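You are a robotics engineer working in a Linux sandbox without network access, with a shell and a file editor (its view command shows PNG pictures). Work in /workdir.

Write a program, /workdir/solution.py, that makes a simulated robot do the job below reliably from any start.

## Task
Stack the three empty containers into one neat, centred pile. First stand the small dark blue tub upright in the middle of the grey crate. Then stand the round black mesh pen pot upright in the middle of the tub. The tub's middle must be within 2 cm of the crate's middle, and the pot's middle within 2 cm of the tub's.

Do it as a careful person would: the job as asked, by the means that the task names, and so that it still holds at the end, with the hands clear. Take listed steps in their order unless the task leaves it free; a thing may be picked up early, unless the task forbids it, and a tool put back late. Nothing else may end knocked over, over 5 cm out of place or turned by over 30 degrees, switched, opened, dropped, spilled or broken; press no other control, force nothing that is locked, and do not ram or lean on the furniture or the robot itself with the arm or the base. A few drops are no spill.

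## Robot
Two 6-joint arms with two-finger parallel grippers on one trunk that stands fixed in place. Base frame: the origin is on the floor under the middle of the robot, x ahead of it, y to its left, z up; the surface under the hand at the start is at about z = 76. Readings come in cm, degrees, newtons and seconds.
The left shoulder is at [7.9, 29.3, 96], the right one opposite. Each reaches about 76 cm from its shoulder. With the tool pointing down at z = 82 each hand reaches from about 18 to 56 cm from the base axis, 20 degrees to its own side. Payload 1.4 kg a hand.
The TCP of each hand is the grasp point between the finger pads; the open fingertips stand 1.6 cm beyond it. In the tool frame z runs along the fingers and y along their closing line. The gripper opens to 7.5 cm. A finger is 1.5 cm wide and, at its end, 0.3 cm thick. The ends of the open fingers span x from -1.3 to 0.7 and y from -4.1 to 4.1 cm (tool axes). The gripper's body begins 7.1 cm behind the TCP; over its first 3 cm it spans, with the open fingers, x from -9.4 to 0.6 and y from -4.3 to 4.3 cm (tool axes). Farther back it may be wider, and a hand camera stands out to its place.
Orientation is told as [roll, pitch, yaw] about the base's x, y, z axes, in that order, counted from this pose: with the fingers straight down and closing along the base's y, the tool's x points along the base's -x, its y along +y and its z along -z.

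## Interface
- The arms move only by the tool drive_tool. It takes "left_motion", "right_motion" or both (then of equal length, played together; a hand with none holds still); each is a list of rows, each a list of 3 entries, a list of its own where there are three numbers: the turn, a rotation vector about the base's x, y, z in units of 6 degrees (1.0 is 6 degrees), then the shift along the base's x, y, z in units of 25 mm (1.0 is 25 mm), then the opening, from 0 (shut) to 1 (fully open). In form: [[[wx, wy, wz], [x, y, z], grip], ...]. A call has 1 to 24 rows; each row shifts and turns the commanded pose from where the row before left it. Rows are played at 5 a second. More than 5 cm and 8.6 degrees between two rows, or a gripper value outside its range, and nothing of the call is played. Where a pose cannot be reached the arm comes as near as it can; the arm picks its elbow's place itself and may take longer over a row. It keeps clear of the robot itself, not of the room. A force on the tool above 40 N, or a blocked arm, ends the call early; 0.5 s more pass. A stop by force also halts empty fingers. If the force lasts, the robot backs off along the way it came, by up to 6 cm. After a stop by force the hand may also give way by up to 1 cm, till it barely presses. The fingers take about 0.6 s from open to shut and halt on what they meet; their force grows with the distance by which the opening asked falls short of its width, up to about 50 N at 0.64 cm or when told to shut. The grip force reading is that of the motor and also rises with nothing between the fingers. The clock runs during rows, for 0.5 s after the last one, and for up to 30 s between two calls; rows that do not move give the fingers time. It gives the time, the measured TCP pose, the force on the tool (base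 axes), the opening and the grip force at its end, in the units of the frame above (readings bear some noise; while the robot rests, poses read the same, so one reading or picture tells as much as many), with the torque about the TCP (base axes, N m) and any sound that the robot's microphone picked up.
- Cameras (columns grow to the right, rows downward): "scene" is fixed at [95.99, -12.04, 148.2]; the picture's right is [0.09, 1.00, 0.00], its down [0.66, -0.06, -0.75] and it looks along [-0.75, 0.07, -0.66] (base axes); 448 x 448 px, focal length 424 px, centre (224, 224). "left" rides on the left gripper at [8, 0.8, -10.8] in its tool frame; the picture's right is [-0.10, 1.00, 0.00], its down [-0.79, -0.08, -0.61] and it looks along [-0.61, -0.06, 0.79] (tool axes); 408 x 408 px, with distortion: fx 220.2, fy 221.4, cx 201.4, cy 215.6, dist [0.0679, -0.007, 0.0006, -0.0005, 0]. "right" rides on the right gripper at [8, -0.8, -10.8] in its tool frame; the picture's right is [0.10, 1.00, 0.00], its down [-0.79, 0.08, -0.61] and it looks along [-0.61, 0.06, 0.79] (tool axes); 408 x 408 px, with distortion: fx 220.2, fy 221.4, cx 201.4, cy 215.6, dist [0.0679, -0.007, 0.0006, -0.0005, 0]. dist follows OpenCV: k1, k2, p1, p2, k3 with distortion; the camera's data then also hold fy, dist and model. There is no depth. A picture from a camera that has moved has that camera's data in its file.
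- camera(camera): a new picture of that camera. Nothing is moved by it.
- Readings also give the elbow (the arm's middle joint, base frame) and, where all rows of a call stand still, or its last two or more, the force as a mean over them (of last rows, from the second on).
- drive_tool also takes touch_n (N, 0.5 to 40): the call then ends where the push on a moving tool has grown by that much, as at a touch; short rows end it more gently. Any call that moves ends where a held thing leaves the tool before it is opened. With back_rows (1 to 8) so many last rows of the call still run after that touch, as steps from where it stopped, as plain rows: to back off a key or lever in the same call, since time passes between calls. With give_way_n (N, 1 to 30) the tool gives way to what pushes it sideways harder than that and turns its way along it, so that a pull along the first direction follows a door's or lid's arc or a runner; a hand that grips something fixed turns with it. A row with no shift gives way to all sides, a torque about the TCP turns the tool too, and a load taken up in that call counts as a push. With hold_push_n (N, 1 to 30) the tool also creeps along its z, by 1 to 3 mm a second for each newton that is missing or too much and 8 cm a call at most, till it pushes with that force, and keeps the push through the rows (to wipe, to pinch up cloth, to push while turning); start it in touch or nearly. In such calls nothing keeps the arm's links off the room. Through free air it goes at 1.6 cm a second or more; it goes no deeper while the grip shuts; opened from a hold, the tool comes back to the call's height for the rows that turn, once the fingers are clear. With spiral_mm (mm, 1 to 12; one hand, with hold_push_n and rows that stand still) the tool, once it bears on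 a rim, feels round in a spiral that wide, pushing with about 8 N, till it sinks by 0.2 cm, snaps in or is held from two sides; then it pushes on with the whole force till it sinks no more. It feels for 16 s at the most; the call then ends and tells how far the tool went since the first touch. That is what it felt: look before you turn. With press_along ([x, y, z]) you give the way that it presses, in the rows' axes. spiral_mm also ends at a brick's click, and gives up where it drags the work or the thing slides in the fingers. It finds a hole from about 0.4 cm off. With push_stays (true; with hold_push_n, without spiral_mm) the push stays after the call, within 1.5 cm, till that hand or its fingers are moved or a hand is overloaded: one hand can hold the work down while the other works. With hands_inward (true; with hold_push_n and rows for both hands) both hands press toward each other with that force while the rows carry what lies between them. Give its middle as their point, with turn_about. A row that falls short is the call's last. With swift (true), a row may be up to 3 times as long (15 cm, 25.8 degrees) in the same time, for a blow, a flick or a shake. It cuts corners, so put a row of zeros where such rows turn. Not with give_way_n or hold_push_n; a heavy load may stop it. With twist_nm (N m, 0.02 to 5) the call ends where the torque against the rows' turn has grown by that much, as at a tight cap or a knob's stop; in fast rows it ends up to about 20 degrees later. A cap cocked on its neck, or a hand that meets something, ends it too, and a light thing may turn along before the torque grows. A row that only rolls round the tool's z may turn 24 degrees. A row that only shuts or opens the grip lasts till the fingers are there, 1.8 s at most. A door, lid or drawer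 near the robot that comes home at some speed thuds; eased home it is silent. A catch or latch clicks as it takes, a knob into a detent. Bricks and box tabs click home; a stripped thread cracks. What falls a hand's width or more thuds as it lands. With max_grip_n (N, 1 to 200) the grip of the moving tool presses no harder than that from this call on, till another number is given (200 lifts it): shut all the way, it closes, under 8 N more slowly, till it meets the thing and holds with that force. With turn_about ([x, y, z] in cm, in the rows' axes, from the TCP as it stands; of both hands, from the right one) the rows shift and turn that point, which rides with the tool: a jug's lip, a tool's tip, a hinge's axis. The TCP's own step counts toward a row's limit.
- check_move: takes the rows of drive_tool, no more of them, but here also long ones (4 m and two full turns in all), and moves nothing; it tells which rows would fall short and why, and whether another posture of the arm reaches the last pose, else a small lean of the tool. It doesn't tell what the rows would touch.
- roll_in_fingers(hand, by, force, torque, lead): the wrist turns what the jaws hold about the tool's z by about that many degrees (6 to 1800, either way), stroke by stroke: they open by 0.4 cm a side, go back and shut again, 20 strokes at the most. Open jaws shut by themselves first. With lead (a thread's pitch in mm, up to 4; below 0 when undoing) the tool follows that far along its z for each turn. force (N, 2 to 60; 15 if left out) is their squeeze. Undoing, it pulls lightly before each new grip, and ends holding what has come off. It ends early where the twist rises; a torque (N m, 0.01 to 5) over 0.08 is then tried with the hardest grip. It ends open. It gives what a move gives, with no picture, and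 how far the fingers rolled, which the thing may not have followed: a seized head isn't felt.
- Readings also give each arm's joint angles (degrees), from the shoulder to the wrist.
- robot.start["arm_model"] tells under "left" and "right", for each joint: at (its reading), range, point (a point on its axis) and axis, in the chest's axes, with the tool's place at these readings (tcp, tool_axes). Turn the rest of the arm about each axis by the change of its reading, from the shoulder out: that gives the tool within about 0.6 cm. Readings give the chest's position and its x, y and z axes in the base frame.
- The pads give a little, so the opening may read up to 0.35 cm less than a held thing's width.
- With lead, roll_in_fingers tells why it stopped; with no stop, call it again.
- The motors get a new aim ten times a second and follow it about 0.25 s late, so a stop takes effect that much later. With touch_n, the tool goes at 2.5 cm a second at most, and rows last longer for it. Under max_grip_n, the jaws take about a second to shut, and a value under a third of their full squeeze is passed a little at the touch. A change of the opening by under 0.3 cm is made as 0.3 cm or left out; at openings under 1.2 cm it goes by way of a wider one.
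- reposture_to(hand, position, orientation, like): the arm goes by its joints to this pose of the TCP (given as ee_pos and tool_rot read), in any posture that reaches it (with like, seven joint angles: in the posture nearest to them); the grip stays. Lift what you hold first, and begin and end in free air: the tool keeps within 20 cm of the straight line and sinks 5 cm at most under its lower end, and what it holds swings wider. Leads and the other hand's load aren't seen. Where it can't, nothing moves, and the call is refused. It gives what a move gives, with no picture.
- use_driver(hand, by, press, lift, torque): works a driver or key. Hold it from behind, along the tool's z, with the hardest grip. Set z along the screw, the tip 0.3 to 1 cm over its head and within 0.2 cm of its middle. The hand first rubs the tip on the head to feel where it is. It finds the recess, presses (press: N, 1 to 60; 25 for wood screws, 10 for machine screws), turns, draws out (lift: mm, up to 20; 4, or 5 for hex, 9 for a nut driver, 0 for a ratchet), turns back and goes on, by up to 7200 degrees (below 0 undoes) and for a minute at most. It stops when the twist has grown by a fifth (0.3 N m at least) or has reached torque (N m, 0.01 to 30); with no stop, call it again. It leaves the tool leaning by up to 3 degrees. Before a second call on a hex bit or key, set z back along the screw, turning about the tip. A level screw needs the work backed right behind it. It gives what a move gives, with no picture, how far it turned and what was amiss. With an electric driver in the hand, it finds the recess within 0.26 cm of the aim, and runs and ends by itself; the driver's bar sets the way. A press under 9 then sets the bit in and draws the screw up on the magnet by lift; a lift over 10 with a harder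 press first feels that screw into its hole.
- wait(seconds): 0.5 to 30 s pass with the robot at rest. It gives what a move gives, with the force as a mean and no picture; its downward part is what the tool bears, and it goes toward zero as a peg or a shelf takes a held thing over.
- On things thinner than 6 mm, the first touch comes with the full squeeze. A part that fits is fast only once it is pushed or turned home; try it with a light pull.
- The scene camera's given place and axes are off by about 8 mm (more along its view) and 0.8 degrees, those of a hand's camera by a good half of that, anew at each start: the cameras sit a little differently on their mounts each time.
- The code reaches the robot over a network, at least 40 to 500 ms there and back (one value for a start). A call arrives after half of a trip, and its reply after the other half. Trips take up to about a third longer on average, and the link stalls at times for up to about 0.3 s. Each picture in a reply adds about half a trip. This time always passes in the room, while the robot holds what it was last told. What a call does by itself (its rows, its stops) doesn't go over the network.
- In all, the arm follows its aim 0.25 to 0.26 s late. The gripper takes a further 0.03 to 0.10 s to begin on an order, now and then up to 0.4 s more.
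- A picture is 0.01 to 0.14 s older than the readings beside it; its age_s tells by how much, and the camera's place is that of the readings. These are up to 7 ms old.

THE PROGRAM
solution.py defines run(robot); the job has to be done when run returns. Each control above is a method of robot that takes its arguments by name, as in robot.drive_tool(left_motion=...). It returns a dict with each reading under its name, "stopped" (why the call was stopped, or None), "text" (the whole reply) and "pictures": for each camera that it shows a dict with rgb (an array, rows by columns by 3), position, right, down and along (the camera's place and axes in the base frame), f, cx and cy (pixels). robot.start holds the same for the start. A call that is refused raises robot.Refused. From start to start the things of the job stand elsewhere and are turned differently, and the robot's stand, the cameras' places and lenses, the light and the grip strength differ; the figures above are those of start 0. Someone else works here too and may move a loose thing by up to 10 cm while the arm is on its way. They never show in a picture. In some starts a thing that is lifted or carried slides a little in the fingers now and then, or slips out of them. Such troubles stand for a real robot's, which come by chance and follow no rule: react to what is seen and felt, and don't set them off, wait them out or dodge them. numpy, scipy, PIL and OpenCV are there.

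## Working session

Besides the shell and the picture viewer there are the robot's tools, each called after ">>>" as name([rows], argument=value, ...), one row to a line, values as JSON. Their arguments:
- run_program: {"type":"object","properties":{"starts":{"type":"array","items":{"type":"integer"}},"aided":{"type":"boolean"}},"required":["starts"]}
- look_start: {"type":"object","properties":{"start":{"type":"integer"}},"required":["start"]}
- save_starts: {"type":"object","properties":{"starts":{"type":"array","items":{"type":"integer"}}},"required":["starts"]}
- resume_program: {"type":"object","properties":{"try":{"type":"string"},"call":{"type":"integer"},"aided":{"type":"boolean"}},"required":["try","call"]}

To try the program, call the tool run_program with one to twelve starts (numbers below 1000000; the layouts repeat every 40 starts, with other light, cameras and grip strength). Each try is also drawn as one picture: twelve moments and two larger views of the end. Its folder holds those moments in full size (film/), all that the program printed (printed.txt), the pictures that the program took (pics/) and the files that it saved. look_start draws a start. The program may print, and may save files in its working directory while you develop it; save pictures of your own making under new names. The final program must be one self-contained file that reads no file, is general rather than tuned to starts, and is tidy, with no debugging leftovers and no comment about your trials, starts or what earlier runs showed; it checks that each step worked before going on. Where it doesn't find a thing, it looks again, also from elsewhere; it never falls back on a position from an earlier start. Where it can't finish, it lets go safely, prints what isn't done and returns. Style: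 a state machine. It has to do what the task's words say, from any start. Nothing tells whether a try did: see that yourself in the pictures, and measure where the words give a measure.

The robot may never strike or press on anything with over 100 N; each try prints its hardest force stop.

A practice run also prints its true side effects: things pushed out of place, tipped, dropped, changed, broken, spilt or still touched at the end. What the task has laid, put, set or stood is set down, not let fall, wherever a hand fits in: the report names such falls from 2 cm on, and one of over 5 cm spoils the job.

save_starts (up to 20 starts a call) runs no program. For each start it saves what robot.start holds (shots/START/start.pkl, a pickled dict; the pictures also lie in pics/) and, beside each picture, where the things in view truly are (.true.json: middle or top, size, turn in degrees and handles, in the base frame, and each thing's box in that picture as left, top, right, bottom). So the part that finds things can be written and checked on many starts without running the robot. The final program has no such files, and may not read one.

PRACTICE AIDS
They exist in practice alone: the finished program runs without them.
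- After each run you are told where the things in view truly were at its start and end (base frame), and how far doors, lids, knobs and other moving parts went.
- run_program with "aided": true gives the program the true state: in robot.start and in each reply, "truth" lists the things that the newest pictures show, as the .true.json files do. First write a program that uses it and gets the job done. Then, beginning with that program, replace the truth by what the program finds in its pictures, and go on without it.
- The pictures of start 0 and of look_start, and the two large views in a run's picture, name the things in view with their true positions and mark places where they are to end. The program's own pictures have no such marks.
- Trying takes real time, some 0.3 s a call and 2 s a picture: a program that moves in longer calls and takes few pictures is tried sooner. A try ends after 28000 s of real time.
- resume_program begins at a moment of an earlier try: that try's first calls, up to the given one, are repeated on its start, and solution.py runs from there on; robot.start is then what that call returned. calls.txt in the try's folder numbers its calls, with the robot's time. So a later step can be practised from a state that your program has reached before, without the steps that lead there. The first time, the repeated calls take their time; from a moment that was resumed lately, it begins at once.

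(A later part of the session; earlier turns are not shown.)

>>> run_program(starts=[100,101,102,103,104,105,106,107,108,109,110,111], aided=true)

```text
start 100: the program ran to its end; ended at 164 s after 84 calls; force stops 0; side effects: none; picture: runs/010_start100/film.png
truly, at the start (base frame, cm): small plastic tub middle [49.0, 24.0, 80.5], turned 0.0 degrees; crate top [52.0, -7.0, 77.2], turned -90.0 degrees; pen pot middle [43.0, -37.0, 80.9], turned -90.0 degrees; small plastic tub top [49.0, 24.0, 76.3], turned 0.0 degrees; wet wipe pack middle [38.4, 73.8, 78.5], turned -40.0 degrees; travel wipe sachet middle [40.3, 78.8, 81.5], turned -78.0 degrees; hand-out crate middle [52.0, -7.0, 84.5], turned -90.0 degrees; wet wipe pack middle [55.2, 75.9, 83.6], turned -7.0 degrees; wet wipe pack middle [46.4, 80.9, 78.5], turned -37.0 degrees; wet wipe pack middle [65.8, 71.2, 78.5], turned -4.0 degrees; wet wipe pack middle [64.2, 81.5, 87.6], turned -88.0 degrees
truly, at the end (base frame, cm): small plastic tub middle [52.1, -7.3, 81.7], turned 0.0 degrees; pen pot middle [52.4, -7.0, 82.4], turned -86.0 degrees; hand-out crate middle [52.0, -7.0, 84.5], turned -90.0 degrees; packing card middle [55.0, -46.0, 76.0], turned -86.0 degrees
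truly, parts that move: kitchen scale tare button slides from 0 (shut) to 2 (open) mm: -0 at the start, -0 to -0 on the way, -0 at the end
Done: the tub is 0.3 cm off the crate's middle, the pot 0.3 cm off the tub's.

start 101: the program ran to its end; ended at 165 s after 86 calls; force stops 0; side effects: none; picture: runs/010_start101/film.png
truly, at the start (base frame, cm): small plastic tub middle [49.0, 29.0, 80.5], turned 0.0 degrees; pen pot middle [43.0, -32.0, 80.9], turned -90.0 degrees; small plastic tub top [49.0, 29.0, 76.3], turned 0.0 degrees; wet wipe pack middle [38.4, 78.8, 78.5], turned -40.0 degrees; hand-out crate middle [52.0, -2.0, 84.5], turned -90.0 degrees; travel wipe sachet middle [40.3, 83.8, 81.5], turned -78.0 degrees; wet wipe pack middle [55.2, 80.9, 83.6], turned -7.0 degrees; wet wipe pack middle [46.4, 85.9, 78.5], turned -37.0 degrees
truly, at the end (base frame, cm): small plastic tub middle [51.9, -2.1, 81.7], turned -90.0 degrees; pen pot middle [52.3, -1.7, 82.4], turned -94.0 degrees; packing card middle [55.0, -41.0, 76.0], turned -86.0 degrees
truly, parts that move: kitchen scale tare button slides from 0 (shut) to 2 (open) mm: -0 at the start, -0 to -0 on the way, -0 at the end
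Done: the tub is 0.3 cm off the crate's middle, the pot 0.5 cm off the tub's.

start 102: the program ran to its end; ended at 151 s after 108 calls; force stops 0; side effects: stamp tipped; stamp on the floor; stamp was pushed out of place; card was pushed out of place; crate was pushed out of place; ink pad was pushed out of place; picture: runs/010_start102/film.png
truly, at the start (base frame, cm): small plastic tub middle [54.0, 29.0, 80.5], turned 0.0 degrees; crate top [57.0, -2.0, 77.2], turned -90.0 degrees; pen pot middle [48.0, -32.0, 80.9], turned -90.0 degrees; small plastic tub top [54.0, 29.0, 76.3], turned 0.0 degrees; hand-out crate middle [57.0, -2.0, 84.5], turned -90.0 degrees; wet wipe pack middle [43.4, 78.8, 78.5], turned -40.0 degrees; travel wipe sachet middle [45.3, 83.8, 81.5], turned -78.0 degrees
truly, at the end (base frame, cm): small plastic tub middle [59.4, -12.6, 88.7], turned 1.0 degrees; crate top [64.0, -41.0, 77.2], turned -84.0 degrees; pen pot middle [54.3, -65.9, 80.9], turned -99.0 degrees; small plastic tub top [61.5, -12.3, 85.0], turned 1.0 degrees; hand-out crate middle [64.0, -41.0, 84.5], turned -84.0 degrees; kitchen scale tare button middle [93.4, -20.5, 77.9], slid to -0.0 (shut 0.0, open 0.2)
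truly, parts that move: kitchen scale tare button slides from 0 (shut) to 2 (open) mm: -0 at the start, -0 to -0 on the way, -0 at the end
align: the left arm stopped: stopped in row 3 (left hand): the arm was blocked; the commanded pose is now the measured one
align: the left arm stopped: stopped in row 4 (left hand): the arm was blocked; the commanded pose is now the measured one
align: the left arm stopped: stopped in row 3 (left hand): the arm was blocked; the commanded pose is now the measured one
carry: no clear way for the left arm
carry: no clear way for the left arm
carry: no clear way for the left arm
carry: no clear way for the left arm
carry: no clear way for the left arm
carry: no clear way for the left arm
carry: no clear way for the left arm
carry: no clear way for the left arm
carry: no clear way for the left arm
carry: no clear way for the left arm
Not done.

start 103: the program ran to its end; ended at 181 s after 95 calls; force stops 0; side effects: none; picture: runs/010_start103/film.png
truly, at the start (base frame, cm): small plastic tub middle [39.0, 34.0, 80.5], turned 0.0 degrees; crate top [42.0, 3.0, 77.2], turned -90.0 degrees; pen pot middle [33.0, -27.0, 80.9], turned -90.0 degrees; small plastic tub top [39.0, 34.0, 76.3], turned 0.0 degrees; hand-out crate middle [42.0, 3.0, 84.5], turned -90.0 degrees; wet wipe pack middle [28.4, 83.8, 78.5], turned -40.0 degrees; wet wipe pack middle [45.2, 85.9, 83.6], turned -7.0 degrees; wet wipe pack middle [36.4, 90.9, 78.5], turned -37.0 degrees; packing card middle [45.0, -36.0, 76.0], turned -86.0 degrees; wet wipe pack middle [55.8, 81.2, 78.5], turned -4.0 degrees; wet wipe pack middle [54.2, 91.5, 87.6], turned -88.0 degrees
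truly, at the end (base frame, cm): small plastic tub middle [42.0, 2.8, 81.7], turned -91.0 degrees; crate top [42.0, 3.0, 77.2], turned -90.0 degrees; pen pot middle [42.4, 3.0, 82.4], turned -73.0 degrees; small plastic tub top [42.0, 2.8, 77.5], turned -91.0 degrees; packing card middle [45.0, -36.0, 76.0], turned -86.0 degrees; rubber stamp middle [39.0, -55.0, 79.9], turned -80.0 degrees; hand-out crate middle [42.0, 3.0, 84.5], turned -90.0 degrees
Done: the tub is 0.3 cm off the crate's middle, the pot 0.3 cm off the tub's.

start 104: the program ran to its end; ended at 176 s after 91 calls; force stops 0; side effects: none; picture: runs/010_start104/film.png
truly, at the start (base frame, cm): small plastic tub middle [54.0, 24.0, 80.5], turned 0.0 degrees; crate top [57.0, -7.0, 77.2], turned -90.0 degrees; pen pot middle [48.0, -37.0, 80.9], turned -90.0 degrees; small plastic tub top [54.0, 24.0, 76.3], turned 0.0 degrees; hand-out crate middle [57.0, -7.0, 84.5], turned -90.0 degrees; wet wipe pack middle [43.4, 73.8, 78.5], turned -40.0 degrees; travel wipe sachet middle [45.3, 78.8, 81.5], turned -78.0 degrees; wet wipe pack middle [51.4, 80.9, 78.5], turned -37.0 degrees; wet wipe pack middle [60.2, 75.9, 83.6], turned -7.0 degrees; packing card middle [60.0, -46.0, 76.0], turned -86.0 degrees
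truly, at the end (base frame, cm): small plastic tub middle [56.7, -6.9, 81.7], turned -91.0 degrees; pen pot middle [56.7, -6.9, 82.4], turned -89.0 degrees
Done: the tub is 0.2 cm off the crate's middle, the pot 0.5 cm off the tub's.

start 105: the program ran to its end; ended at 183 s after 84 calls; force stops 0; side effects: none; picture: runs/010_start105/film.png
truly, at the start (base frame, cm): small plastic tub middle [44.0, 24.0, 80.5], turned 0.0 degrees; crate top [47.0, -7.0, 77.2], turned -90.0 degrees; pen pot middle [38.0, -37.0, 80.9], turned -90.0 degrees; hand-out crate middle [47.0, -7.0, 84.5], turned -90.0 degrees; wet wipe pack middle [33.4, 73.8, 78.5], turned -40.0 degrees; travel wipe sachet middle [35.3, 78.8, 81.5], turned -78.0 degrees; wet wipe pack middle [50.2, 75.9, 83.6], turned -7.0 degrees; wet wipe pack middle [41.4, 80.9, 78.5], turned -37.0 degrees; wet wipe pack middle [60.8, 71.2, 78.5], turned -4.0 degrees; wet wipe pack middle [59.2, 81.5, 87.6], turned -88.0 degrees; packing card middle [50.0, -46.0, 76.0], turned -86.0 degrees
truly, at the end (base frame, cm): small plastic tub middle [46.8, -7.2, 81.7], turned 0.0 degrees; pen pot middle [47.0, -7.0, 82.4], turned -98.0 degrees; packing card middle [50.0, -46.0, 76.0], turned -86.0 degrees; hand-out crate middle [47.0, -7.0, 84.5], turned -90.0 degrees
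truly, parts that move: kitchen scale tare button slides from 0 (shut) to 2 (open) mm: -0 at the start, -0 to -0 on the way, -0 at the end
Done: the tub is 0.3 cm off the crate's middle, the pot 0.3 cm off the tub's.

start 106: the program ran to its end; ended at 156 s after 79 calls; force stops 0; side effects: none; picture: runs/010_start106/film.png
truly, at the start (base frame, cm): small plastic tub middle [44.0, 34.0, 80.5], turned 0.0 degrees; crate top [47.0, 3.0, 77.2], turned -90.0 degrees; pen pot middle [38.0, -27.0, 80.9], turned -90.0 degrees; small plastic tub top [44.0, 34.0, 76.3], turned 0.0 degrees; hand-out crate middle [47.0, 3.0, 84.5], turned -90.0 degrees; wet wipe pack middle [33.4, 83.8, 78.5], turned -40.0 degrees; packing card middle [50.0, -36.0, 76.0], turned -86.0 degrees; wet wipe pack middle [50.2, 85.9, 83.6], turned -7.0 degrees; wet wipe pack middle [41.4, 90.9, 78.5], turned -37.0 degrees; wet wipe pack middle [60.8, 81.2, 78.5], turned -4.0 degrees
truly, at the end (base frame, cm): small plastic tub middle [46.8, 2.6, 81.7], turned -90.0 degrees; pen pot middle [46.7, 2.6, 82.4], turned -94.0 degrees; packing card middle [50.0, -36.0, 76.0], turned -86.0 degrees; rubber stamp middle [44.0, -55.0, 79.9], turned -80.0 degrees; hand-out crate middle [47.0, 3.0, 84.5], turned -90.0 degrees
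truly, parts that move: kitchen scale tare button slides from 0 (shut) to 2 (open) mm: -0 at the start, -0 to -0 on the way, -0 at the end
Done: the tub is 0.6 cm off the crate's middle, the pot 0.3 cm off the tub's.

start 107: the program ran to its end; ended at 167 s after 83 calls; force stops 0; side effects: none; picture: runs/010_start107/film.png
truly, at the start (base frame, cm): small plastic tub middle [44.0, 34.0, 80.5], turned 0.0 degrees; crate top [47.0, 3.0, 77.2], turned -90.0 degrees; pen pot middle [38.0, -27.0, 80.9], turned -90.0 degrees; small plastic tub top [44.0, 34.0, 76.3], turned 0.0 degrees; hand-out crate middle [47.0, 3.0, 84.5], turned -90.0 degrees
truly, at the end (base frame, cm): small plastic tub middle [47.1, 3.1, 81.7], turned -90.0 degrees; pen pot middle [47.6, 3.5, 82.4], turned -96.0 degrees; packing card middle [50.0, -36.0, 76.0], turned -86.0 degrees; rubber stamp middle [44.0, -55.0, 79.9], turned -80.0 degrees; hand-out crate middle [47.0, 3.0, 84.5], turned -90.0 degrees
truly, parts that move: kitchen scale tare button slides from 0 (shut) to 2 (open) mm: -0 at the start, -0 to -0 on the way, -0 at the end
Done: the tub is 0.3 cm off the crate's middle, the pot 0.4 cm off the tub's.

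start 108: the program ran to its end; ended at 196 s after 107 calls; force stops 0; side effects: none; picture: runs/010_start108/film.png
truly, at the start (base frame, cm): small plastic tub middle [39.0, 34.0, 80.5], turned 0.0 degrees; crate top [42.0, 3.0, 77.2], turned -90.0 degrees; pen pot middle [33.0, -27.0, 80.9], turned -90.0 degrees; small plastic tub top [39.0, 34.0, 76.3], turned 0.0 degrees; hand-out crate middle [42.0, 3.0, 84.5], turned -90.0 degrees; wet wipe pack middle [28.4, 83.8, 78.5], turned -40.0 degrees; packing card middle [45.0, -36.0, 76.0], turned -86.0 degrees; wet wipe pack middle [45.2, 85.9, 83.6], turned -7.0 degrees
truly, at the end (base frame, cm): small plastic tub middle [42.0, 2.8, 81.7], turned -91.0 degrees; crate top [42.0, 3.0, 77.2], turned -90.0 degrees; pen pot middle [42.6, 3.3, 82.4], turned -90.0 degrees; small plastic tub top [42.0, 2.8, 77.5], turned -91.0 degrees; packing card middle [45.0, -36.0, 76.0], turned -86.0 degrees; rubber stamp middle [39.0, -55.0, 79.9], turned -80.0 degrees; hand-out crate middle [42.0, 3.0, 84.5], turned -90.0 degrees
truly, parts that move: kitchen scale tare button slides from 0 (shut) to 2 (open) mm: -0 at the start, -0 to -0 on the way, -0 at the end
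carry: the left arm stopped: stopped in row 7 (left hand): the held thing left the tool; the commanded pose is now the measured one
Done: the tub is 0.2 cm off the crate's middle, the pot 0.7 cm off the tub's.

start 109: the program ran to its end; ended at 174 s after 92 calls; force stops 0; side effects: none; picture: runs/010_start109/film.png
truly, at the start (base frame, cm): small plastic tub middle [49.0, 24.0, 80.5], turned 0.0 degrees; pen pot middle [43.0, -37.0, 80.9], turned -90.0 degrees; small plastic tub top [49.0, 24.0, 76.3], turned 0.0 degrees; hand-out crate middle [52.0, -7.0, 84.5], turned -90.0 degrees; wet wipe pack middle [38.4, 73.8, 78.5], turned -40.0 degrees; travel wipe sachet middle [40.3, 78.8, 81.5], turned -78.0 degrees; wet wipe pack middle [55.2, 75.9, 83.6], turned -7.0 degrees; wet wipe pack middle [46.4, 80.9, 78.5], turned -37.0 degrees
truly, at the end (base frame, cm): small plastic tub middle [52.2, -7.3, 81.7], turned 0.0 degrees; pen pot middle [52.5, -7.0, 82.4], turned -84.0 degrees; hand-out crate middle [52.0, -7.0, 84.5], turned -90.0 degrees; packing card middle [55.0, -46.0, 76.0], turned -86.0 degrees
truly, parts that move: kitchen scale tare button slides from 0 (shut) to 2 (open) mm: -0 at the start, -0 to -0 on the way, -0 at the end
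Done: the tub is 0.5 cm off the crate's middle, the pot 0.4 cm off the tub's.

start 110: the program ran to its end; ended at 153 s after 84 calls; force stops 0; side effects: none; picture: runs/010_start110/film.png
truly, at the start (base frame, cm): small plastic tub middle [39.0, 24.0, 80.5], turned 0.0 degrees; crate top [42.0, -7.0, 77.2], turned -90.0 degrees; pen pot middle [33.0, -37.0, 80.9], turned -90.0 degrees; small plastic tub top [39.0, 24.0, 76.3], turned 0.0 degrees; hand-out crate middle [42.0, -7.0, 84.5], turned -90.0 degrees; wet wipe pack middle [28.4, 73.8, 78.5], turned -40.0 degrees; packing card middle [45.0, -46.0, 76.0], turned -86.0 degrees; travel wipe sachet middle [30.3, 78.8, 81.5], turned -78.0 degrees; wet wipe pack middle [45.2, 75.9, 83.6], turned -7.0 degrees; wet wipe pack middle [36.4, 80.9, 78.5], turned -37.0 degrees; wet wipe pack middle [55.8, 71.2, 78.5], turned -4.0 degrees; filled-in packing slip middle [62.5, -47.0, 76.2], its own corners [[59.5, -40.3, 76.0], [57.9, -52.8, 76.0], [65.5, -53.8, 76.0], [67.0, -41.2, 76.0]], 100% lying open
truly, at the end (base frame, cm): small plastic tub middle [42.2, -7.2, 81.7], turned 0.0 degrees; crate top [42.0, -7.0, 77.2], turned -90.0 degrees; pen pot middle [42.8, -7.0, 82.4], turned -99.0 degrees; small plastic tub top [42.2, -7.2, 77.5], turned 0.0 degrees; packing card middle [45.0, -46.0, 76.0], turned -86.0 degrees; hand-out crate middle [42.0, -7.0, 84.5], turned -90.0 degrees; rubber stamp middle [39.0, -65.0, 79.9], turned -80.0 degrees
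truly, parts that move: kitchen scale tare button slides from 0 (shut) to 2 (open) mm: -0 at the start, -0 to -0 on the way, -0 at the end
Done: the tub is 0.3 cm off the crate's middle, the pot 0.9 cm off the tub's.

start 111: the program ran to its end; ended at 157 s after 89 calls; force stops 0; side effects: none; picture: runs/010_start111/film.png
truly, at the start (base frame, cm): small plastic tub middle [44.0, 24.0, 80.5], turned 0.0 degrees; crate top [47.0, -7.0, 77.2], turned -90.0 degrees; pen pot middle [38.0, -37.0, 80.9], turned -90.0 degrees; small plastic tub top [44.0, 24.0, 76.3], turned 0.0 degrees; hand-out crate middle [47.0, -7.0, 84.5], turned -90.0 degrees; wet wipe pack middle [33.4, 73.8, 78.5], turned -40.0 degrees; travel wipe sachet middle [35.3, 78.8, 81.5], turned -78.0 degrees; wet wipe pack middle [50.2, 75.9, 83.6], turned -7.0 degrees; wet wipe pack middle [41.4, 80.9, 78.5], turned -37.0 degrees; wet wipe pack middle [60.8, 71.2, 78.5], turned -4.0 degrees; wet wipe pack middle [59.2, 81.5, 87.6], turned -88.0 degrees; packing card middle [50.0, -46.0, 76.0], turned -86.0 degrees
truly, at the end (base frame, cm): small plastic tub middle [46.8, -7.2, 81.7], turned -90.0 degrees; pen pot middle [47.2, -7.2, 82.4], turned -104.0 degrees; hand-out crate middle [47.0, -7.0, 84.5], turned -90.0 degrees; packing card middle [50.0, -46.0, 76.0], turned -86.0 degrees
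truly, parts that move: kitchen scale tare button slides from 0 (shut) to 2 (open) mm: -0 at the start, -0 to -0 on the way, -0 at the end
Done: the tub is 0.2 cm off the crate's middle, the pot 0.4 cm off the tub's.
```

View /workdir/runs/010_start102/film.png

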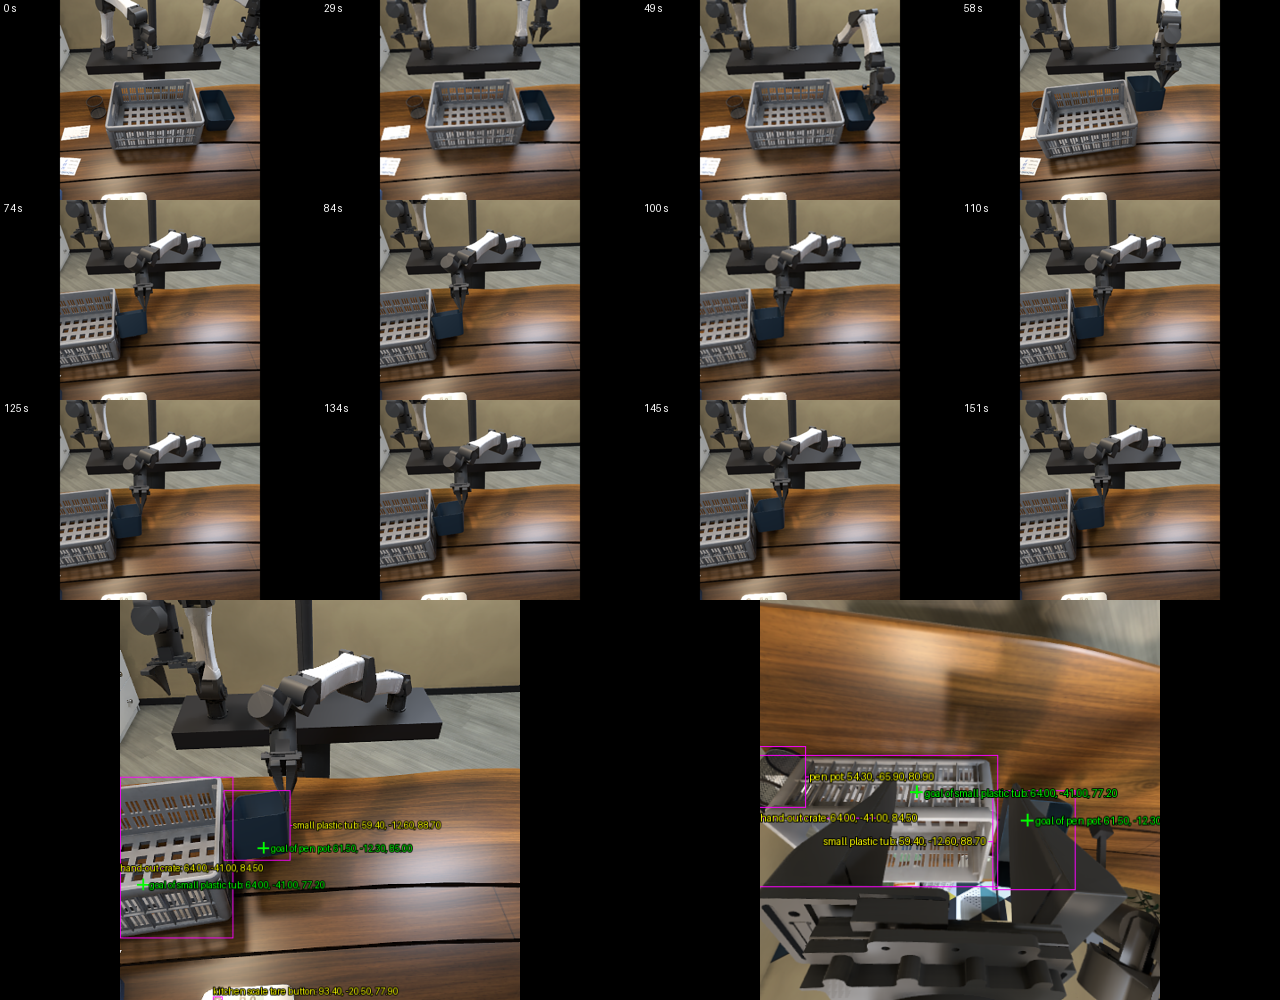

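```bash
cd /workdir; head -62 runs/010_start102/dbg.txt | cut -c1-300
```

```text
 == survey t0 cpu0
   path n9 margin 2.80 to [28.0, 32.1, 107.0, 0.0, -18.0, 0.0] 0.0s
    #1 l n9 [27.8, 32.2, 106.6] [-0.1, -17.1, -0.2] F[0.0, 1.6, 0.1] w7.49 t2.5 
   path n13 margin 2.68 to [28.0, -32.1, 107.0, 0.0, -18.0, 0.0] 0.0s
    #3 r n13 [28.2, -32.1, 106.6] [-0.2, -17.3, 0.1] F[0.2, 1.5, -1.6] w7.49 t6.3 
  look1 ['c', 't', 'p'] miss[] c[57.3, -2.1, 84.5] t[54.4, 29.0, 80.6]e[0.4, -0.0, 0.0] p[48.4, -32.2, 80.9]e[0.4, -0.2, 0.0] h[0.1, -0.2, -0.2][-1.4, 4.5, -1.4] sc0.75/467 st0.77/179 sp0.77/198 lc0.58/208 lt0.85/170 rc0.60/208 rp0.70/198 19.8s 
 == decide t6.3 cpu21
   plan left tub->crate margin 1.54 [58.4, 35.1, 83.9, -6.7, -39.8, 4.1] [61.3, 4.0, 85.1, -6.7, -39.8, 4.2]
 == approach t6.3 cpu21
    #8 l n3 [27.9, 32.2, 106.8] [-0.1, -17.5, -0.1] F[-1.5, 0.8, -1.9] w3.59 t29.0 
   path n16 margin 2.94 to [58.4, 35.1, 90.4, -6.7, -39.8, 4.1] 0.0s
    #9 l n16 [58.2, 34.5, 89.9] [-10.7, -38.7, 10.0] F[-5.1, -0.8, -0.1] w3.59 t32.9 
  look2 ['t'] miss[] c[57.3, -2.1, 84.5]e[0.3, -0.1, 0.0] t[54.5, 28.9, 80.6]e[0.5, -0.1, 0.0] p[48.5, -32.1, 80.9]e[0.5, -0.1, 0.0] h[-0.1, -0.2, -0.0][-0.3, -0.8, 5.0] sc0.77/467 st0.75/162 sp0.80/198 lc0.44/12 lt0.90/71 2.2s 
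    #12 l n2 [58.6, 35.2, 88.6] [-11.0, -38.2, 10.7] F[-5.1, -1.9, 0.4] w3.59 t36.7 
  look3 ['t'] miss[] c[57.3, -2.1, 84.5]e[0.3, -0.1, 0.0] t[54.6, 28.9, 80.6]e[0.6, -0.1, 0.0] p[48.6, -32.1, 80.9]e[0.6, -0.1, 0.0] h[-0.2, -0.2, 0.0][-0.3, -0.6, 5.3] sc0.77/467 st0.74/155 sp0.80/198 lc0.73/11 lt0.58/92 2.0s 
 == grasp t36.7 cpu25
    #15 l n5 [59.2, 35.4, 84.4] [-11.3, -39.1, 11.1] F[-2.1, -0.8, 2.0] w3.59 t41.9 
  look4 ['t'] miss[] c[57.4, -2.1, 84.5]e[0.4, -0.1, 0.0] t[54.6, 28.9, 80.6]e[0.6, -0.1, 0.0] p[48.6, -32.1, 80.9]e[0.6, -0.1, 0.0] h[-0.2, -0.3, -0.1][-0.1, -0.5, 4.9] sc0.78/467 st0.71/138 sp0.80/198 lc0.59/9 lt0.63/92 2.0s 
    #18 l n1 [58.7, 35.2, 83.6] [-11.1, -38.6, 10.9] F[4.4, 1.0, 0.1] w3.59 t45.3 
    #19 l n1 [58.7, 35.2, 83.6] [-10.7, -38.5, 10.6] F[-1.3, 0.6, -0.1] w3.59 t46.2 
    #20 l n1 [58.4, 35.3, 83.5] [-10.7, -37.7, 10.7] F[-1.0, -0.7, -2.1] w3.59 t47.0 
    #21 l n3 [58.4, 35.3, 83.5] [-10.6, -37.8, 10.6] F[1.1, 0.7, 0.0] w0.23 t48.5 
 == lift t48.5 cpu27
    #22 l n4 [57.9, 35.3, 86.1] [-10.0, -36.4, 10.3] F[-0.6, -0.2, -3.3] w0.23 t50.0 
  look5 [] miss[] c[57.4, -2.1, 84.5]e[0.4, -0.1, 0.0] t[54.1, 29.0, 83.0]e[0.5, -0.1, -0.2]tilt1/2 p[48.6, -32.1, 80.9]e[0.6, -0.1, 0.0] h[-0.1, -0.2, -0.4][-0.1, -0.5, 4.7] sc0.78/467 st0.68/167 sp0.80/198 lc0.78/6 lt0.82/63 1.3s hold[-0.5, 0.0, -0.3, -0.0, -1.3, -0.8]
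 == carry t50.0 cpu28
   path n34 margin 1.55 to [61.2, 4.0, 87.5, -6.0, -38.6, 3.0] 0.7s
    #25 l n22 [59.0, 18.1, 102.3] [-13.3, -36.2, 13.3] F[2.0, 3.5, 0.9] w0.23 t57.6 
  look6 ['c'] miss[] c[59.2, -14.1, 84.5]e[0.2, -0.1, 0.0] t[55.1, 11.0, 99.2]e[-1.2, -0.6, 3.3]tilt3/20 p[48.8, -32.1, 80.9]e[-0.2, 6.8, 0.0] h[-0.2, -0.8, 0.2][-1.5, -0.8, 3.0] sc0.76/483 st0.39/166 sp0.17/66 lt0.64/63 4.0s hold[0.0, 0.2, 0.0, 0.5, -3.5, 0.6]
   path n24 margin 0.42 to [62.6, -7.9, 93.1, -10.3, -60.0, 14.9] 0.4s
    #28 l n24 [62.2, -2.8, 94.8] [-10.2, -55.6, 11.6] F[-13.9, 13.6, -3.9] w0.23 t68.2 
    #29 l n2 [63.2, -4.3, 93.6] [-7.7, -59.0, 14.7] F[-3.4, 6.0, 3.5] w0.23 t69.3 
  look7 [] miss[] c[59.5, -14.2, 84.5]e[-4.0, 22.4, 0.0] t[61.5, -10.2, 88.5]e[-1.9, -0.4, 2.5]tilt23/41 p[48.3, -32.3, 80.9]e[-5.0, 29.1, 0.0] h[-0.2, 0.1, -0.2][-0.8, 0.1, 3.0] sc0.06/374 st0.59/89 sp0.30/50 lt0.63/63 1.0s hold[-0.1, 0.1, -0.0, 1.5, -3.9, 0.3]
 == align t69.3 cpu34
    #32 l n5 [63.1, -6.0, 93.4] [-12.7, -60.1, 19.0] F[-0.3, 4.5, 3.2] w0.23 t72.2  left hand out of reach, approached as far as the arm can: row 3 (row 3: the arm is stretched; short by 0.9 cm and 1.0 degrees)
    #33 l n3 [63.1, -6.3, 93.2] [-14.4, -60.1, 20.8] F[-1.0, 3.5, 5.7] w0.23 t73.2  left hand out of reach, approached as far as the arm can: row 1 (row 1: the arm is stretched; short by 0.4 cm and 0.0 degrees)
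    #34 l n3 [63.1, -6.4, 93.2] [-14.9, -60.3, 21.3] F[2.2, 3.1, 3.0] w0.23 t74.0  left hand out of reach, approached as far as the arm can: row 1 (row 1: the arm is stretched; short by 0.6 cm and 0.0 degrees)
  look8 [] miss[] c[59.5, -14.3, 84.5]e[-4.3, 24.8, 0.0] t[62.0, -12.7, 88.7]e[-1.7, -0.4, 2.8]tilt24/43 p[48.1, -32.4, 80.9]e[-5.7, 31.5, 0.0] h[-0.2, 0.0, -0.1][-0.9, 0.3, 2.3] sc0.08/373 st0.62/91 sp0.42/47 lt0.62/65 0.9s hold[-0.3, 0.1, 0.2, 1.7, -3.5, -0.1]
    #37 l n3 [63.3, -6.8, 93.1] [-16.2, -61.2, 22.6] F[2.6, 2.8, 5.0] w0.23 t76.5  left hand out of reach, approached as far as the arm can: row 2 (row 2: the arm is stretched; short by 0.8 cm and 0.0 degrees)
    #38 l n3 [63.1, -7.3, 93.0] [-16.9, -61.9, 23.3] F[0.7, 3.7, 7.2] w0.23 t77.8  left hand out of reach, approached as far as the arm can: row 3 (row 3: the arm is stretched; short by 0.8 cm and 1.0 degrees)
    #39 l n2 [63.2, -7.3, 93.0] [-17.0, -62.0, 23.5] F[1.1, 3.9, 5.6] w0.23 t78.7  left hand out of reach, approached as far as the arm can: row 1 (row 1: the arm is stretched; short by 0.6 cm and 1.0 degrees)
  look9 [] miss[] c[59.5, -14.3, 84.5]e[-4.4, 25.7, 0.0] t[62.1, -13.6, 88.6]e[-1.7, -0.4, 2.7]tilt24/43 p[48.1, -32.2, 80.9]e[-5.9, 32.6, 0.0] h[-0.2, 0.0, -0.1][-1.0, 0.4, 1.9] sc0.07/372 st0.63/90 sp0.37/48 lt0.63/64 1.5s hold[-0.5, 0.1, 0.3, 1.6, -1.7, 0.1]
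    #42 l n3 [63.0, -7.8, 92.9] [-17.3, -62.9, 23.9] F[-1.8, 5.9, 8.1] w0.23 t82.0 
    #43 l n2 [63.2, -8.2, 92.8] [-18.2, -64.0, 25.0] F[3.5, 3.2, 7.1] w0.27 t83.0 
    #44 l n2 [63.2, -8.2, 92.7] [-18.6, -64.3, 25.3] F[3.1, 4.4, 9.2] w0.23 t83.9  left hand out of reach, approached as far as the arm can: row 1 (row 1: the arm is stretched; short by 0.6 cm and 1.0 degrees)
  look10 [] miss[] c[59.4, -14.1, 84.5]e[-4.6, 26.7, 0.0] t[62.3, -14.5, 88.5]e[-1.6, -0.5, 2.7]tilt24/42 p[48.1, -32.3, 80.9]e[-6.2, 33.4, 0.0] h[-0.2, 0.0, -0.1][-1.2, 0.6, 1.3] sc0.06/372 st0.63/91 sp0.41/47 lt0.60/62 1.8s hold[-0.5, 0.1, 0.3, 1.7, 1.4, 0.1]
    #47 l n3 [63.3, -8.2, 92.5] [-18.7, -63.6, 25.0] F[0.2, 5.4, 9.5] w0.23 t87.6  left hand out of reach, approached as far as the arm can: row 3 (row 3: the arm is stretched; short by 0.8 cm and 2.0 degrees)
    #48 l n3 [63.8, -7.8, 93.0] [-19.7, -64.9, 26.8] F[1.0, -0.4, 0.5] w0.23 t89.4 stopped in row 3 (left hand): the arm was blocked; the commanded pose is now the measured one left hand out of reach, approached as far as the arm can: row 3 (row 3: the arm is stretched; short by 0.8 cm and 2.0 degre
align: the left arm stopped: stopped in row 3 (left hand): the arm was blocked; the commanded pose is now the measured one
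 == recover t89.4 cpu39
 == lift t89.4 cpu39
    #49 l n4 [63.6, -7.8, 93.0] [-19.2, -64.2, 25.9] F[1.7, 0.0, -0.7] w0.23 t90.4  left hand out of reach, approached as far as the arm can: row 2 (row 2: the arm is stretched; short by 1.0 cm and 0.0 degrees)
  look11 [] miss[] c[59.4, -13.9, 84.5]e[-4.6, 27.0, 0.0] t[62.6, -14.3, 89.3]e[-1.4, -0.3, 3.5]tilt20/41 p[48.0, -32.4, 80.9]e[-6.3, 33.5, 0.0] h[-0.1, -0.2, -0.0][-1.0, 0.9, 1.2] sc0.07/372 st0.61/91 sp0.41/45 lt0.62/60 1.6s hold[-0.9, 0.1, 0.2, 1.0, 4.2, 0.4]
 == carry t90.4 cpu40
   path n4 margin -0.12 to [61.9, -7.6, 90.3, -8.3, -55.8, 14.8] 0.0s
    #52 l n6 [63.4, -7.5, 92.2] [-22.7, -59.8, 27.9] F[-7.1, 7.6, 4.7] w0.23 t94.4 
  look12 [] miss[] c[59.4, -13.8, 84.5]e[-4.6, 27.1, 0.0] t[62.6, -14.4, 89.0]e[-0.8, -0.4, 3.4]tilt19/37 p[48.0, -32.4, 80.9]e[-6.3, 33.5, 0.0] h[0.0, -0.3, 0.3][-1.2, 0.1, 1.5] sc0.07/371 st0.51/91 sp0.41/45 lc0.33/5 lt0.62/63 1.6s hold[-0.9, -0.0, 0.4, -0.2, 2.6, 0.8]
 == align t94.4 cpu42
    #55 l n5 [63.4, -7.4, 91.7] [-22.4, -57.0, 26.6] F[-0.8, 2.5, 8.1] w0.23 t98.3  left hand out of reach, approached as far as the arm can: row 5 (row 5: the arm is stretched; short by 0.8 cm and 2.0 degrees)
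    #56 l n5 [63.5, -7.2, 92.0] [-23.0, -57.1, 27.8] F[0.4, 0.2, 0.6] w0.23 t100.1 stopped in row 4 (left hand): the arm was blocked; the commanded pose is now the measured one left hand out of reach, approached as far as the arm can: row 3 (row 3: the arm is stretched; short by 0.8 cm and 2.0 degre
align: the left arm stopped: stopped in row 4 (left hand): the arm was blocked; the commanded pose is now the measured one
 == recover t100.1 cpu42
```

```bash
cd /workdir; sed -n '/== lift/,$p' runs/010_start108/dbg.txt | head -32 | cut -c1-300; for s in 100 101 103 104 105 106 107 108 109 110 111; do echo "## $s $(grep -h 'plan ' runs/010_start$s/dbg.txt | grep tub- | cut -c1-100| tail -1)"; grep -oE 'tilt[0-9]+/[0-9]+|hold\[.*' runs/010_start$s/dbg.txt | sed 's/, /,/g' | tr '\n' ' '; echo; done
```

```text
 == lift t54.3 cpu31
    #26 l n4 [44.9, 31.7, 86.3] [6.7, -18.7, -4.9] F[-0.2, 0.6, -3.9] w0.24 t55.7 
  look7 [] miss[] c[42.2, 3.2, 84.5]e[0.2, 0.2, 0.0] t[44.6, 38.1, 82.4]e[0.3, 0.3, -0.2]tilt2/2 p[33.5, -26.8, 80.9]e[0.5, 0.2, 0.0] h[-0.0, 0.2, -0.7][0.1, 1.8, -2.8] sc0.82/448 st0.86/135 sp0.78/147 lc0.67/26 lt0.95/39 1.4s hold[0.1, -0.0, -0.1, -0.0, -0.4, 0.0]
 == carry t55.7 cpu33
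   path n36 margin 2.98 to [36.1, 3.0, 88.0, 5.4, -19.5, -91.9] 0.7s
    #29 l n24 [38.6, 10.3, 103.0] [15.1, -15.4, -68.3] F[-5.6, 5.0, -7.0] w0.24 t63.7 
  look8 ['c'] miss[] c[42.2, 3.1, 84.5]e[0.2, 0.1, 0.0] t[44.1, 14.6, 100.1]e[0.2, 0.1, 0.0]tilt8/9 p[33.6, -26.8, 80.9]e[0.6, 0.2, 0.0] h[-0.1, 0.9, -0.4][0.4, 1.2, -3.0] sc0.77/399 st0.69/177 sp0.77/147 lc0.86/265 lt0.83/38 4.2s hold[0.0, 0.0, -0.1, 0.6, -0.8, -0.6]
   path n16 margin 2.85 to [36.1, 3.1, 88.0, 6.3, -19.1, -92.6] 0.2s
    #32 l n16 [37.7, 5.7, 100.0] [14.0, -15.8, -84.2] F[-0.5, 1.1, -0.1] w0.0 t70.8 stopped in row 7 (left hand): the held thing left the tool; the commanded pose is now the measured one
carry: the left arm stopped: stopped in row 7 (left hand): the held thing left the tool; the commanded pose is now the measured one
 == recover t70.8 cpu38
    #33 l n3 [37.7, 5.7, 100.0] [14.0, -15.8, -84.2] F[0.7, 0.5, -0.4] w2.19 t72.3 
   path n7 margin 4.42 to [32.0, 10.7, 106.0, -0.0, -18.0, -36.6] 0.0s
    #34 l n7 [32.2, 9.6, 106.1] [1.3, -19.3, -40.2] F[2.0, -2.2, 2.6] w2.19 t74.4 
    #35 l n3 [32.1, 9.7, 106.1] [1.2, -19.2, -40.2] F[0.0, -1.9, -0.1] w7.5 t76.0 
  look9 ['t'] miss[] c[42.3, 3.1, 84.5]e[0.3, 0.1, 0.0] t[46.2, 10.3, 81.8]e[0.5, 0.2, 0.0] p[33.6, -26.8, 80.9]e[0.6, 0.2, 0.0] h[-0.0, 0.6, -0.4][-0.1, 1.6, -2.8] sc0.77/371 st0.79/70 sp0.77/147 lc0.76/366 lt0.63/181 lp0.75/36 3.3s 
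 == decide t76.0 cpu41
   plan left tub->crate margin 2.64 [40.3, 8.6, 85.1, 5.2, -5.0, -74.0] [36.2, 3.2, 85.1, 5.2, -5.0, -90.6]
 == approach t76.0 cpu41
    #38 l n3 [32.1, 9.7, 106.1] [1.2, -19.1, -40.1] F[-0.5, -0.9, -0.9] w3.6 t81.3 
   path n9 margin 3.71 to [40.3, 8.6, 91.6, 5.2, -5.0, -74.0] 0.0s
    #39 l n9 [39.9, 7.8, 92.3] [5.1, -6.5, -77.0] F[2.8, -2.4, 1.0] w3.6 t83.8 
  look10 ['t'] miss[] c[42.3, 3.1, 84.5]e[0.3, 0.1, 0.0] t[46.3, 10.3, 81.8]e[0.6, 0.2, 0.0] p[33.6, -26.8, 80.9]e[0.6, 0.2, 0.0] h[0.5, 0.8, -0.2][1.3, 1.5, -2.8] sc0.76/328 st0.80/68 sp0.77/147 lc0.78/126 lt0.89/80 3.1s 
    #42 l n3 [40.2, 8.0, 89.8] [6.8, -6.6, -77.4] F[3.3, -2.5, 1.2] w3.6 t88.7 
  look11 ['t'] miss[] c[42.3, 3.1, 84.5]e[0.3, 0.1, 0.0] t[46.3, 10.3, 81.8]e[0.6, 0.2, 0.0] p[33.7, -26.8, 80.9]e[0.7, 0.2, 0.0] h[0.5, 0.8, -0.2][1.2, 1.6, -3.0] sc0.76/320 st0.80/59 sp0.77/147 lc0.85/104 lt0.89/74 3.1s 
 == grasp t88.7 cpu47
    #45 l n5 [40.2, 7.7, 85.7] [7.0, -6.4, -77.6] F[-2.4, 1.5, 1.1] w3.6 t94.6 
  look12 ['t'] miss[] c[42.3, 3.1, 84.5]e[0.3, 0.1, 0.0] t[46.3, 10.3, 81.8]e[0.6, 0.2, 0.0] p[33.7, -26.8, 80.9]e[0.7, 0.2, 0.0] h[0.5, 0.9, -0.2][1.0, 1.5, -3.0] sc0.77/331 st0.80/49 sp0.76/147 lc0.84/90 lt0.90/55 2.6s 
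    #48 l n1 [40.0, 7.8, 85.1] [6.6, -6.0, -77.6] F[0.1, 1.1, 1.3] w3.6 t98.5 
    #49 l n3 [39.9, 7.7, 85.1] [6.7, -6.0, -77.6] F[0.7, 0.2, 1.8] w0.24 t100.1 
 == lift t100.1 cpu50
    #50 l n4 [39.3, 8.1, 87.2] [5.2, -4.4, -77.6] F[2.5, -1.1, -3.3] w0.24 t101.5 
## 100    plan left tub->crate margin 2.02 [45.1, 29.0, 83.9, -6.3, -34.8, 4.0] [56.4, -1.1, 85.1, -6.3, -3
tilt2/2 hold[-0.1,0.0,-0.2,0.2,-0.4,0.0] tilt4/4 hold[-0.1,0.0,-0.4,0.2,0.9,0.2] tilt1/2 hold[0.0,0.0,-0.3,0.3,-0.0,0.0] tilt1/1 hold[0.0,0.0,-0.3,0.3,-0.2,0.1] tilt1/2 hold[-0.6,0.0,0.1,2.3,-0.7,-1.1] tilt2/3 hold[-0.4,0.0,-0.2,1.9,0.2,-0.8] tilt1/2 hold[-0.4,0.1,-0.1,2.3,-0.4,-1.0] tilt1/1 hold[-0.4,0.1,-0.1,2.2,-0.7,-1.0] 
## 101    plan left tub->crate margin 2.66 [54.2, 29.5, 83.9, 5.5, -19.9, -1.8] [45.6, -2.0, 85.1, 5.5, -19
tilt3/2 hold[0.2,0.0,0.1,-0.2,0.5,-1.2] tilt10/10 hold[0.4,-0.0,0.0,0.4,0.2,-1.3] tilt1/1 hold[0.6,-0.0,-0.1,0.2,0.6,-0.8] tilt1/1 hold[0.6,-0.1,-0.1,0.3,0.5,-0.7] tilt3/3 hold[-0.3,-0.1,0.1,-1.5,-0.1,0.9] tilt2/2 hold[-0.3,-0.1,0.1,-1.5,0.4,0.9] tilt1/0 hold[-0.1,-0.2,-0.1,-1.9,-0.6,0.8] tilt0/2 hold[-0.2,-0.2,0.1,-2.0,-0.5,0.9] 
## 103    plan left tub->crate margin 2.66 [40.2, 49.0, 83.9, -5.5, -19.9, 2.9] [47.6, 3.2, 85.1, -5.5, -19
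tilt1/2 hold[-0.1,-0.1,-0.3,-0.7,-0.9,-0.0] tilt6/7 hold[0.2,-0.1,0.1,-0.7,-0.2,0.2] tilt3/4 hold[0.2,-0.0,0.6,-0.3,-1.1,0.3] tilt1/2 hold[-0.0,0.0,0.7,-0.1,-0.7,0.5] tilt2/1 hold[-0.2,-0.2,-0.0,0.2,0.3,-0.2] tilt6/5 hold[-0.2,-0.1,-0.0,0.1,-5.4,-0.2] tilt1/1 hold[-0.1,-0.1,0.0,0.0,-5.7,-0.1] tilt1/2 hold[-0.1,-0.1,0.1,-0.2,-5.9,0.1] tilt0/2 hold[-0.1,-0.2,0.0,-0.2,-6.0,0.0] 
## 104    plan left tub->crate margin 2.42 [57.8, 26.6, 83.9, 7.3, -44.8, -5.1] [51.2, -7.0, 85.1, 7.3, -44
tilt2/2 hold[0.1,0.1,0.1,-0.4,0.3,-0.6] tilt7/7 hold[-0.0,0.1,0.1,0.1,0.1,-0.7] tilt2/3 hold[0.1,0.0,0.1,-0.1,0.4,-0.1] tilt0/1 hold[0.1,-0.0,0.0,-0.0,0.4,0.2] tilt3/4 hold[-0.4,-0.1,-0.2,-0.6,0.3,0.5] tilt4/4 hold[-0.3,-0.2,-0.4,-0.6,0.3,0.4] tilt1/1 hold[-0.3,-0.1,-0.3,-0.5,-0.2,0.4] tilt0/1 hold[-0.4,-0.1,-0.2,-0.7,0.1,0.5] 
## 105    plan left tub->crate margin 2.68 [48.1, 30.5, 83.9, -5.7, -24.9, 2.9] [51.1, -0.6, 85.1, -5.7, -2
tilt2/2 hold[-0.1,-0.1,-0.4,-0.8,-0.8,-0.3] tilt8/9 hold[0.0,-0.0,-0.7,-0.9,0.2,0.2] tilt1/2 hold[-0.0,-0.1,-0.6,-1.0,-0.4,0.4] tilt0/1 hold[0.1,-0.1,-0.6,-1.1,-0.9,0.4] tilt5/5 hold[-0.4,-0.0,0.2,-2.4,-1.9,0.9] tilt4/4 hold[-0.4,-0.2,0.0,-2.6,-0.3,1.1] tilt1/1 hold[-0.4,-0.1,0.1,-2.6,-0.5,1.0] tilt2/2 hold[-0.4,-0.1,0.2,-2.4,-2.9,0.8] 
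## 106    plan left tub->crate margin 2.42 [44.2, 40.2, 83.9, -7.3, -44.8, 4.9] [53.2, 3.0, 85.1, -7.3, -44
tilt3/3 hold[-0.1,0.0,-0.3,0.1,0.7,0.2] tilt6/6 hold[0.3,0.1,-0.8,0.3,0.8,0.1] tilt2/2 hold[0.3,0.1,-0.6,0.5,0.4,-0.1] tilt0/1 hold[0.3,0.1,-0.7,0.6,0.6,0.4] tilt0/1 hold[0.3,0.1,-0.7,0.3,0.5,0.1] tilt4/4 hold[-0.4,-0.1,-0.0,-2.4,-0.9,1.2] tilt4/4 hold[-0.4,-0.2,-0.1,-2.6,-0.3,1.3] tilt1/1 hold[-0.6,-0.0,0.0,-2.1,0.1,1.0] tilt2/1 hold[-0.5,0.0,0.3,-2.3,-1.5,1.1] 
## 107    plan left tub->crate margin 2.42 [44.6, 40.6, 83.9, -7.3, -44.8, 5.0] [53.6, 3.4, 85.1, -7.3, -44
tilt3/3 hold[-0.0,0.1,-0.3,0.0,0.1,-0.2] tilt6/5 hold[0.1,0.1,-0.5,0.2,0.2,-0.2] tilt1/2 hold[0.2,0.1,-0.5,0.2,0.4,-0.2] tilt1/1 hold[0.2,0.1,-0.6,0.1,0.3,-0.1] tilt3/3 hold[-0.3,-0.1,0.2,-1.1,-1.0,0.7] tilt6/6 hold[-0.3,-0.1,0.2,-1.3,-2.3,0.7] tilt1/1 hold[-0.1,-0.2,0.1,-2.0,-3.4,0.8] tilt0/2 hold[-0.2,-0.2,0.2,-1.9,-3.8,0.7] tilt0/2 hold[-0.2,-0.2,0.2,-2.1,-3.7,0.7] 
## 108    plan left tub->crate margin 2.64 [40.3, 8.6, 85.1, 5.2, -5.0, -74.0] [36.2, 3.2, 85.1, 5.2, -5.0,
tilt2/2 hold[0.1,-0.0,-0.1,-0.0,-0.4,0.0] tilt8/9 hold[0.0,0.0,-0.1,0.6,-0.8,-0.6] tilt2/2 hold[-0.1,0.0,-0.1,-0.4,-0.1,-0.1] tilt2/2 hold[-0.2,0.0,-0.0,-0.1,-0.7,-0.5] tilt0/1 hold[-0.2,0.0,0.0,-0.1,-0.8,-0.7] tilt3/2 hold[-0.2,-0.2,-0.0,-0.4,0.5,0.4] tilt3/3 hold[-0.1,-0.2,0.0,0.1,-2.3,-0.1] tilt1/0 hold[-0.0,-0.2,-0.0,0.1,-2.9,-0.3] tilt0/1 hold[-0.1,-0.2,-0.0,0.0,-2.9,-0.3] 
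## 109    plan left tub->crate margin 1.53 [48.1, 29.9, 83.9, -6.3, -34.8, 3.2] [56.5, -1.1, 85.1, -6.3, -3
tilt2/2 hold[0.1,-0.0,0.1,0.2,-0.5,-0.2] tilt7/7 hold[0.2,-0.0,-0.2,-0.2,0.3,0.1] tilt1/0 hold[0.2,-0.0,-0.0,-0.0,-0.5,-0.1] tilt2/1 hold[0.1,-0.0,0.1,0.1,-0.2,-0.2] tilt1/2 hold[-0.5,0.0,0.2,2.2,-0.7,-1.0] tilt3/4 hold[-0.3,-0.0,-0.1,1.5,-0.1,-0.6] tilt1/1 hold[-0.3,0.1,-0.0,1.9,-0.5,-0.8] tilt0/1 hold[-0.3,0.1,0.0,2.2,-0.7,-1.0] 
## 110    plan left tub->crate margin 3.00 [39.3, 30.5, 83.9, -5.2, -5.0, 0.5] [42.3, -0.6, 85.1, -5.2, -5.
tilt2/0 hold[0.0,-0.1,0.0,-0.9,-2.4,0.1] tilt13/14 hold[0.1,-0.1,-0.0,-0.7,-1.5,0.1] tilt3/1 hold[0.1,-0.2,1.7,0.8,-3.6,-0.2] tilt4/3 hold[0.1,-0.2,1.9,0.9,-4.1,-0.2] tilt3/4 hold[-0.5,-0.0,0.1,-1.6,-0.7,0.7] tilt5/5 hold[-0.3,-0.2,-0.1,-2.6,-1.1,1.0] tilt3/0 hold[-0.4,-0.1,0.3,-3.2,-3.3,1.1] tilt0/3 hold[-0.3,-0.0,0.3,-3.2,-3.3,1.1] 
## 111    plan left tub->crate margin 2.66 [49.5, 21.6, 83.9, 5.5, -19.9, -1.2] [41.2, -7.0, 85.1, 5.5, -19
tilt1/1 hold[-0.2,0.0,-0.2,-0.0,-0.9,-0.4] tilt9/10 hold[0.1,0.0,0.3,1.0,-1.8,-0.4] tilt1/1 hold[0.4,-0.0,1.0,0.5,-2.6,0.1] tilt0/1 hold[0.4,-0.0,1.1,0.3,-2.7,0.2] tilt3/4 hold[-0.2,0.0,0.3,-1.6,-3.6,0.6] tilt1/1 hold[-0.3,-0.1,0.4,-2.0,-3.3,0.8] tilt1/0 hold[-0.2,-0.2,0.4,-2.8,-4.1,0.9] tilt0/2 hold[-0.3,-0.2,0.5,-3.0,-4.3,0.9] 
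```

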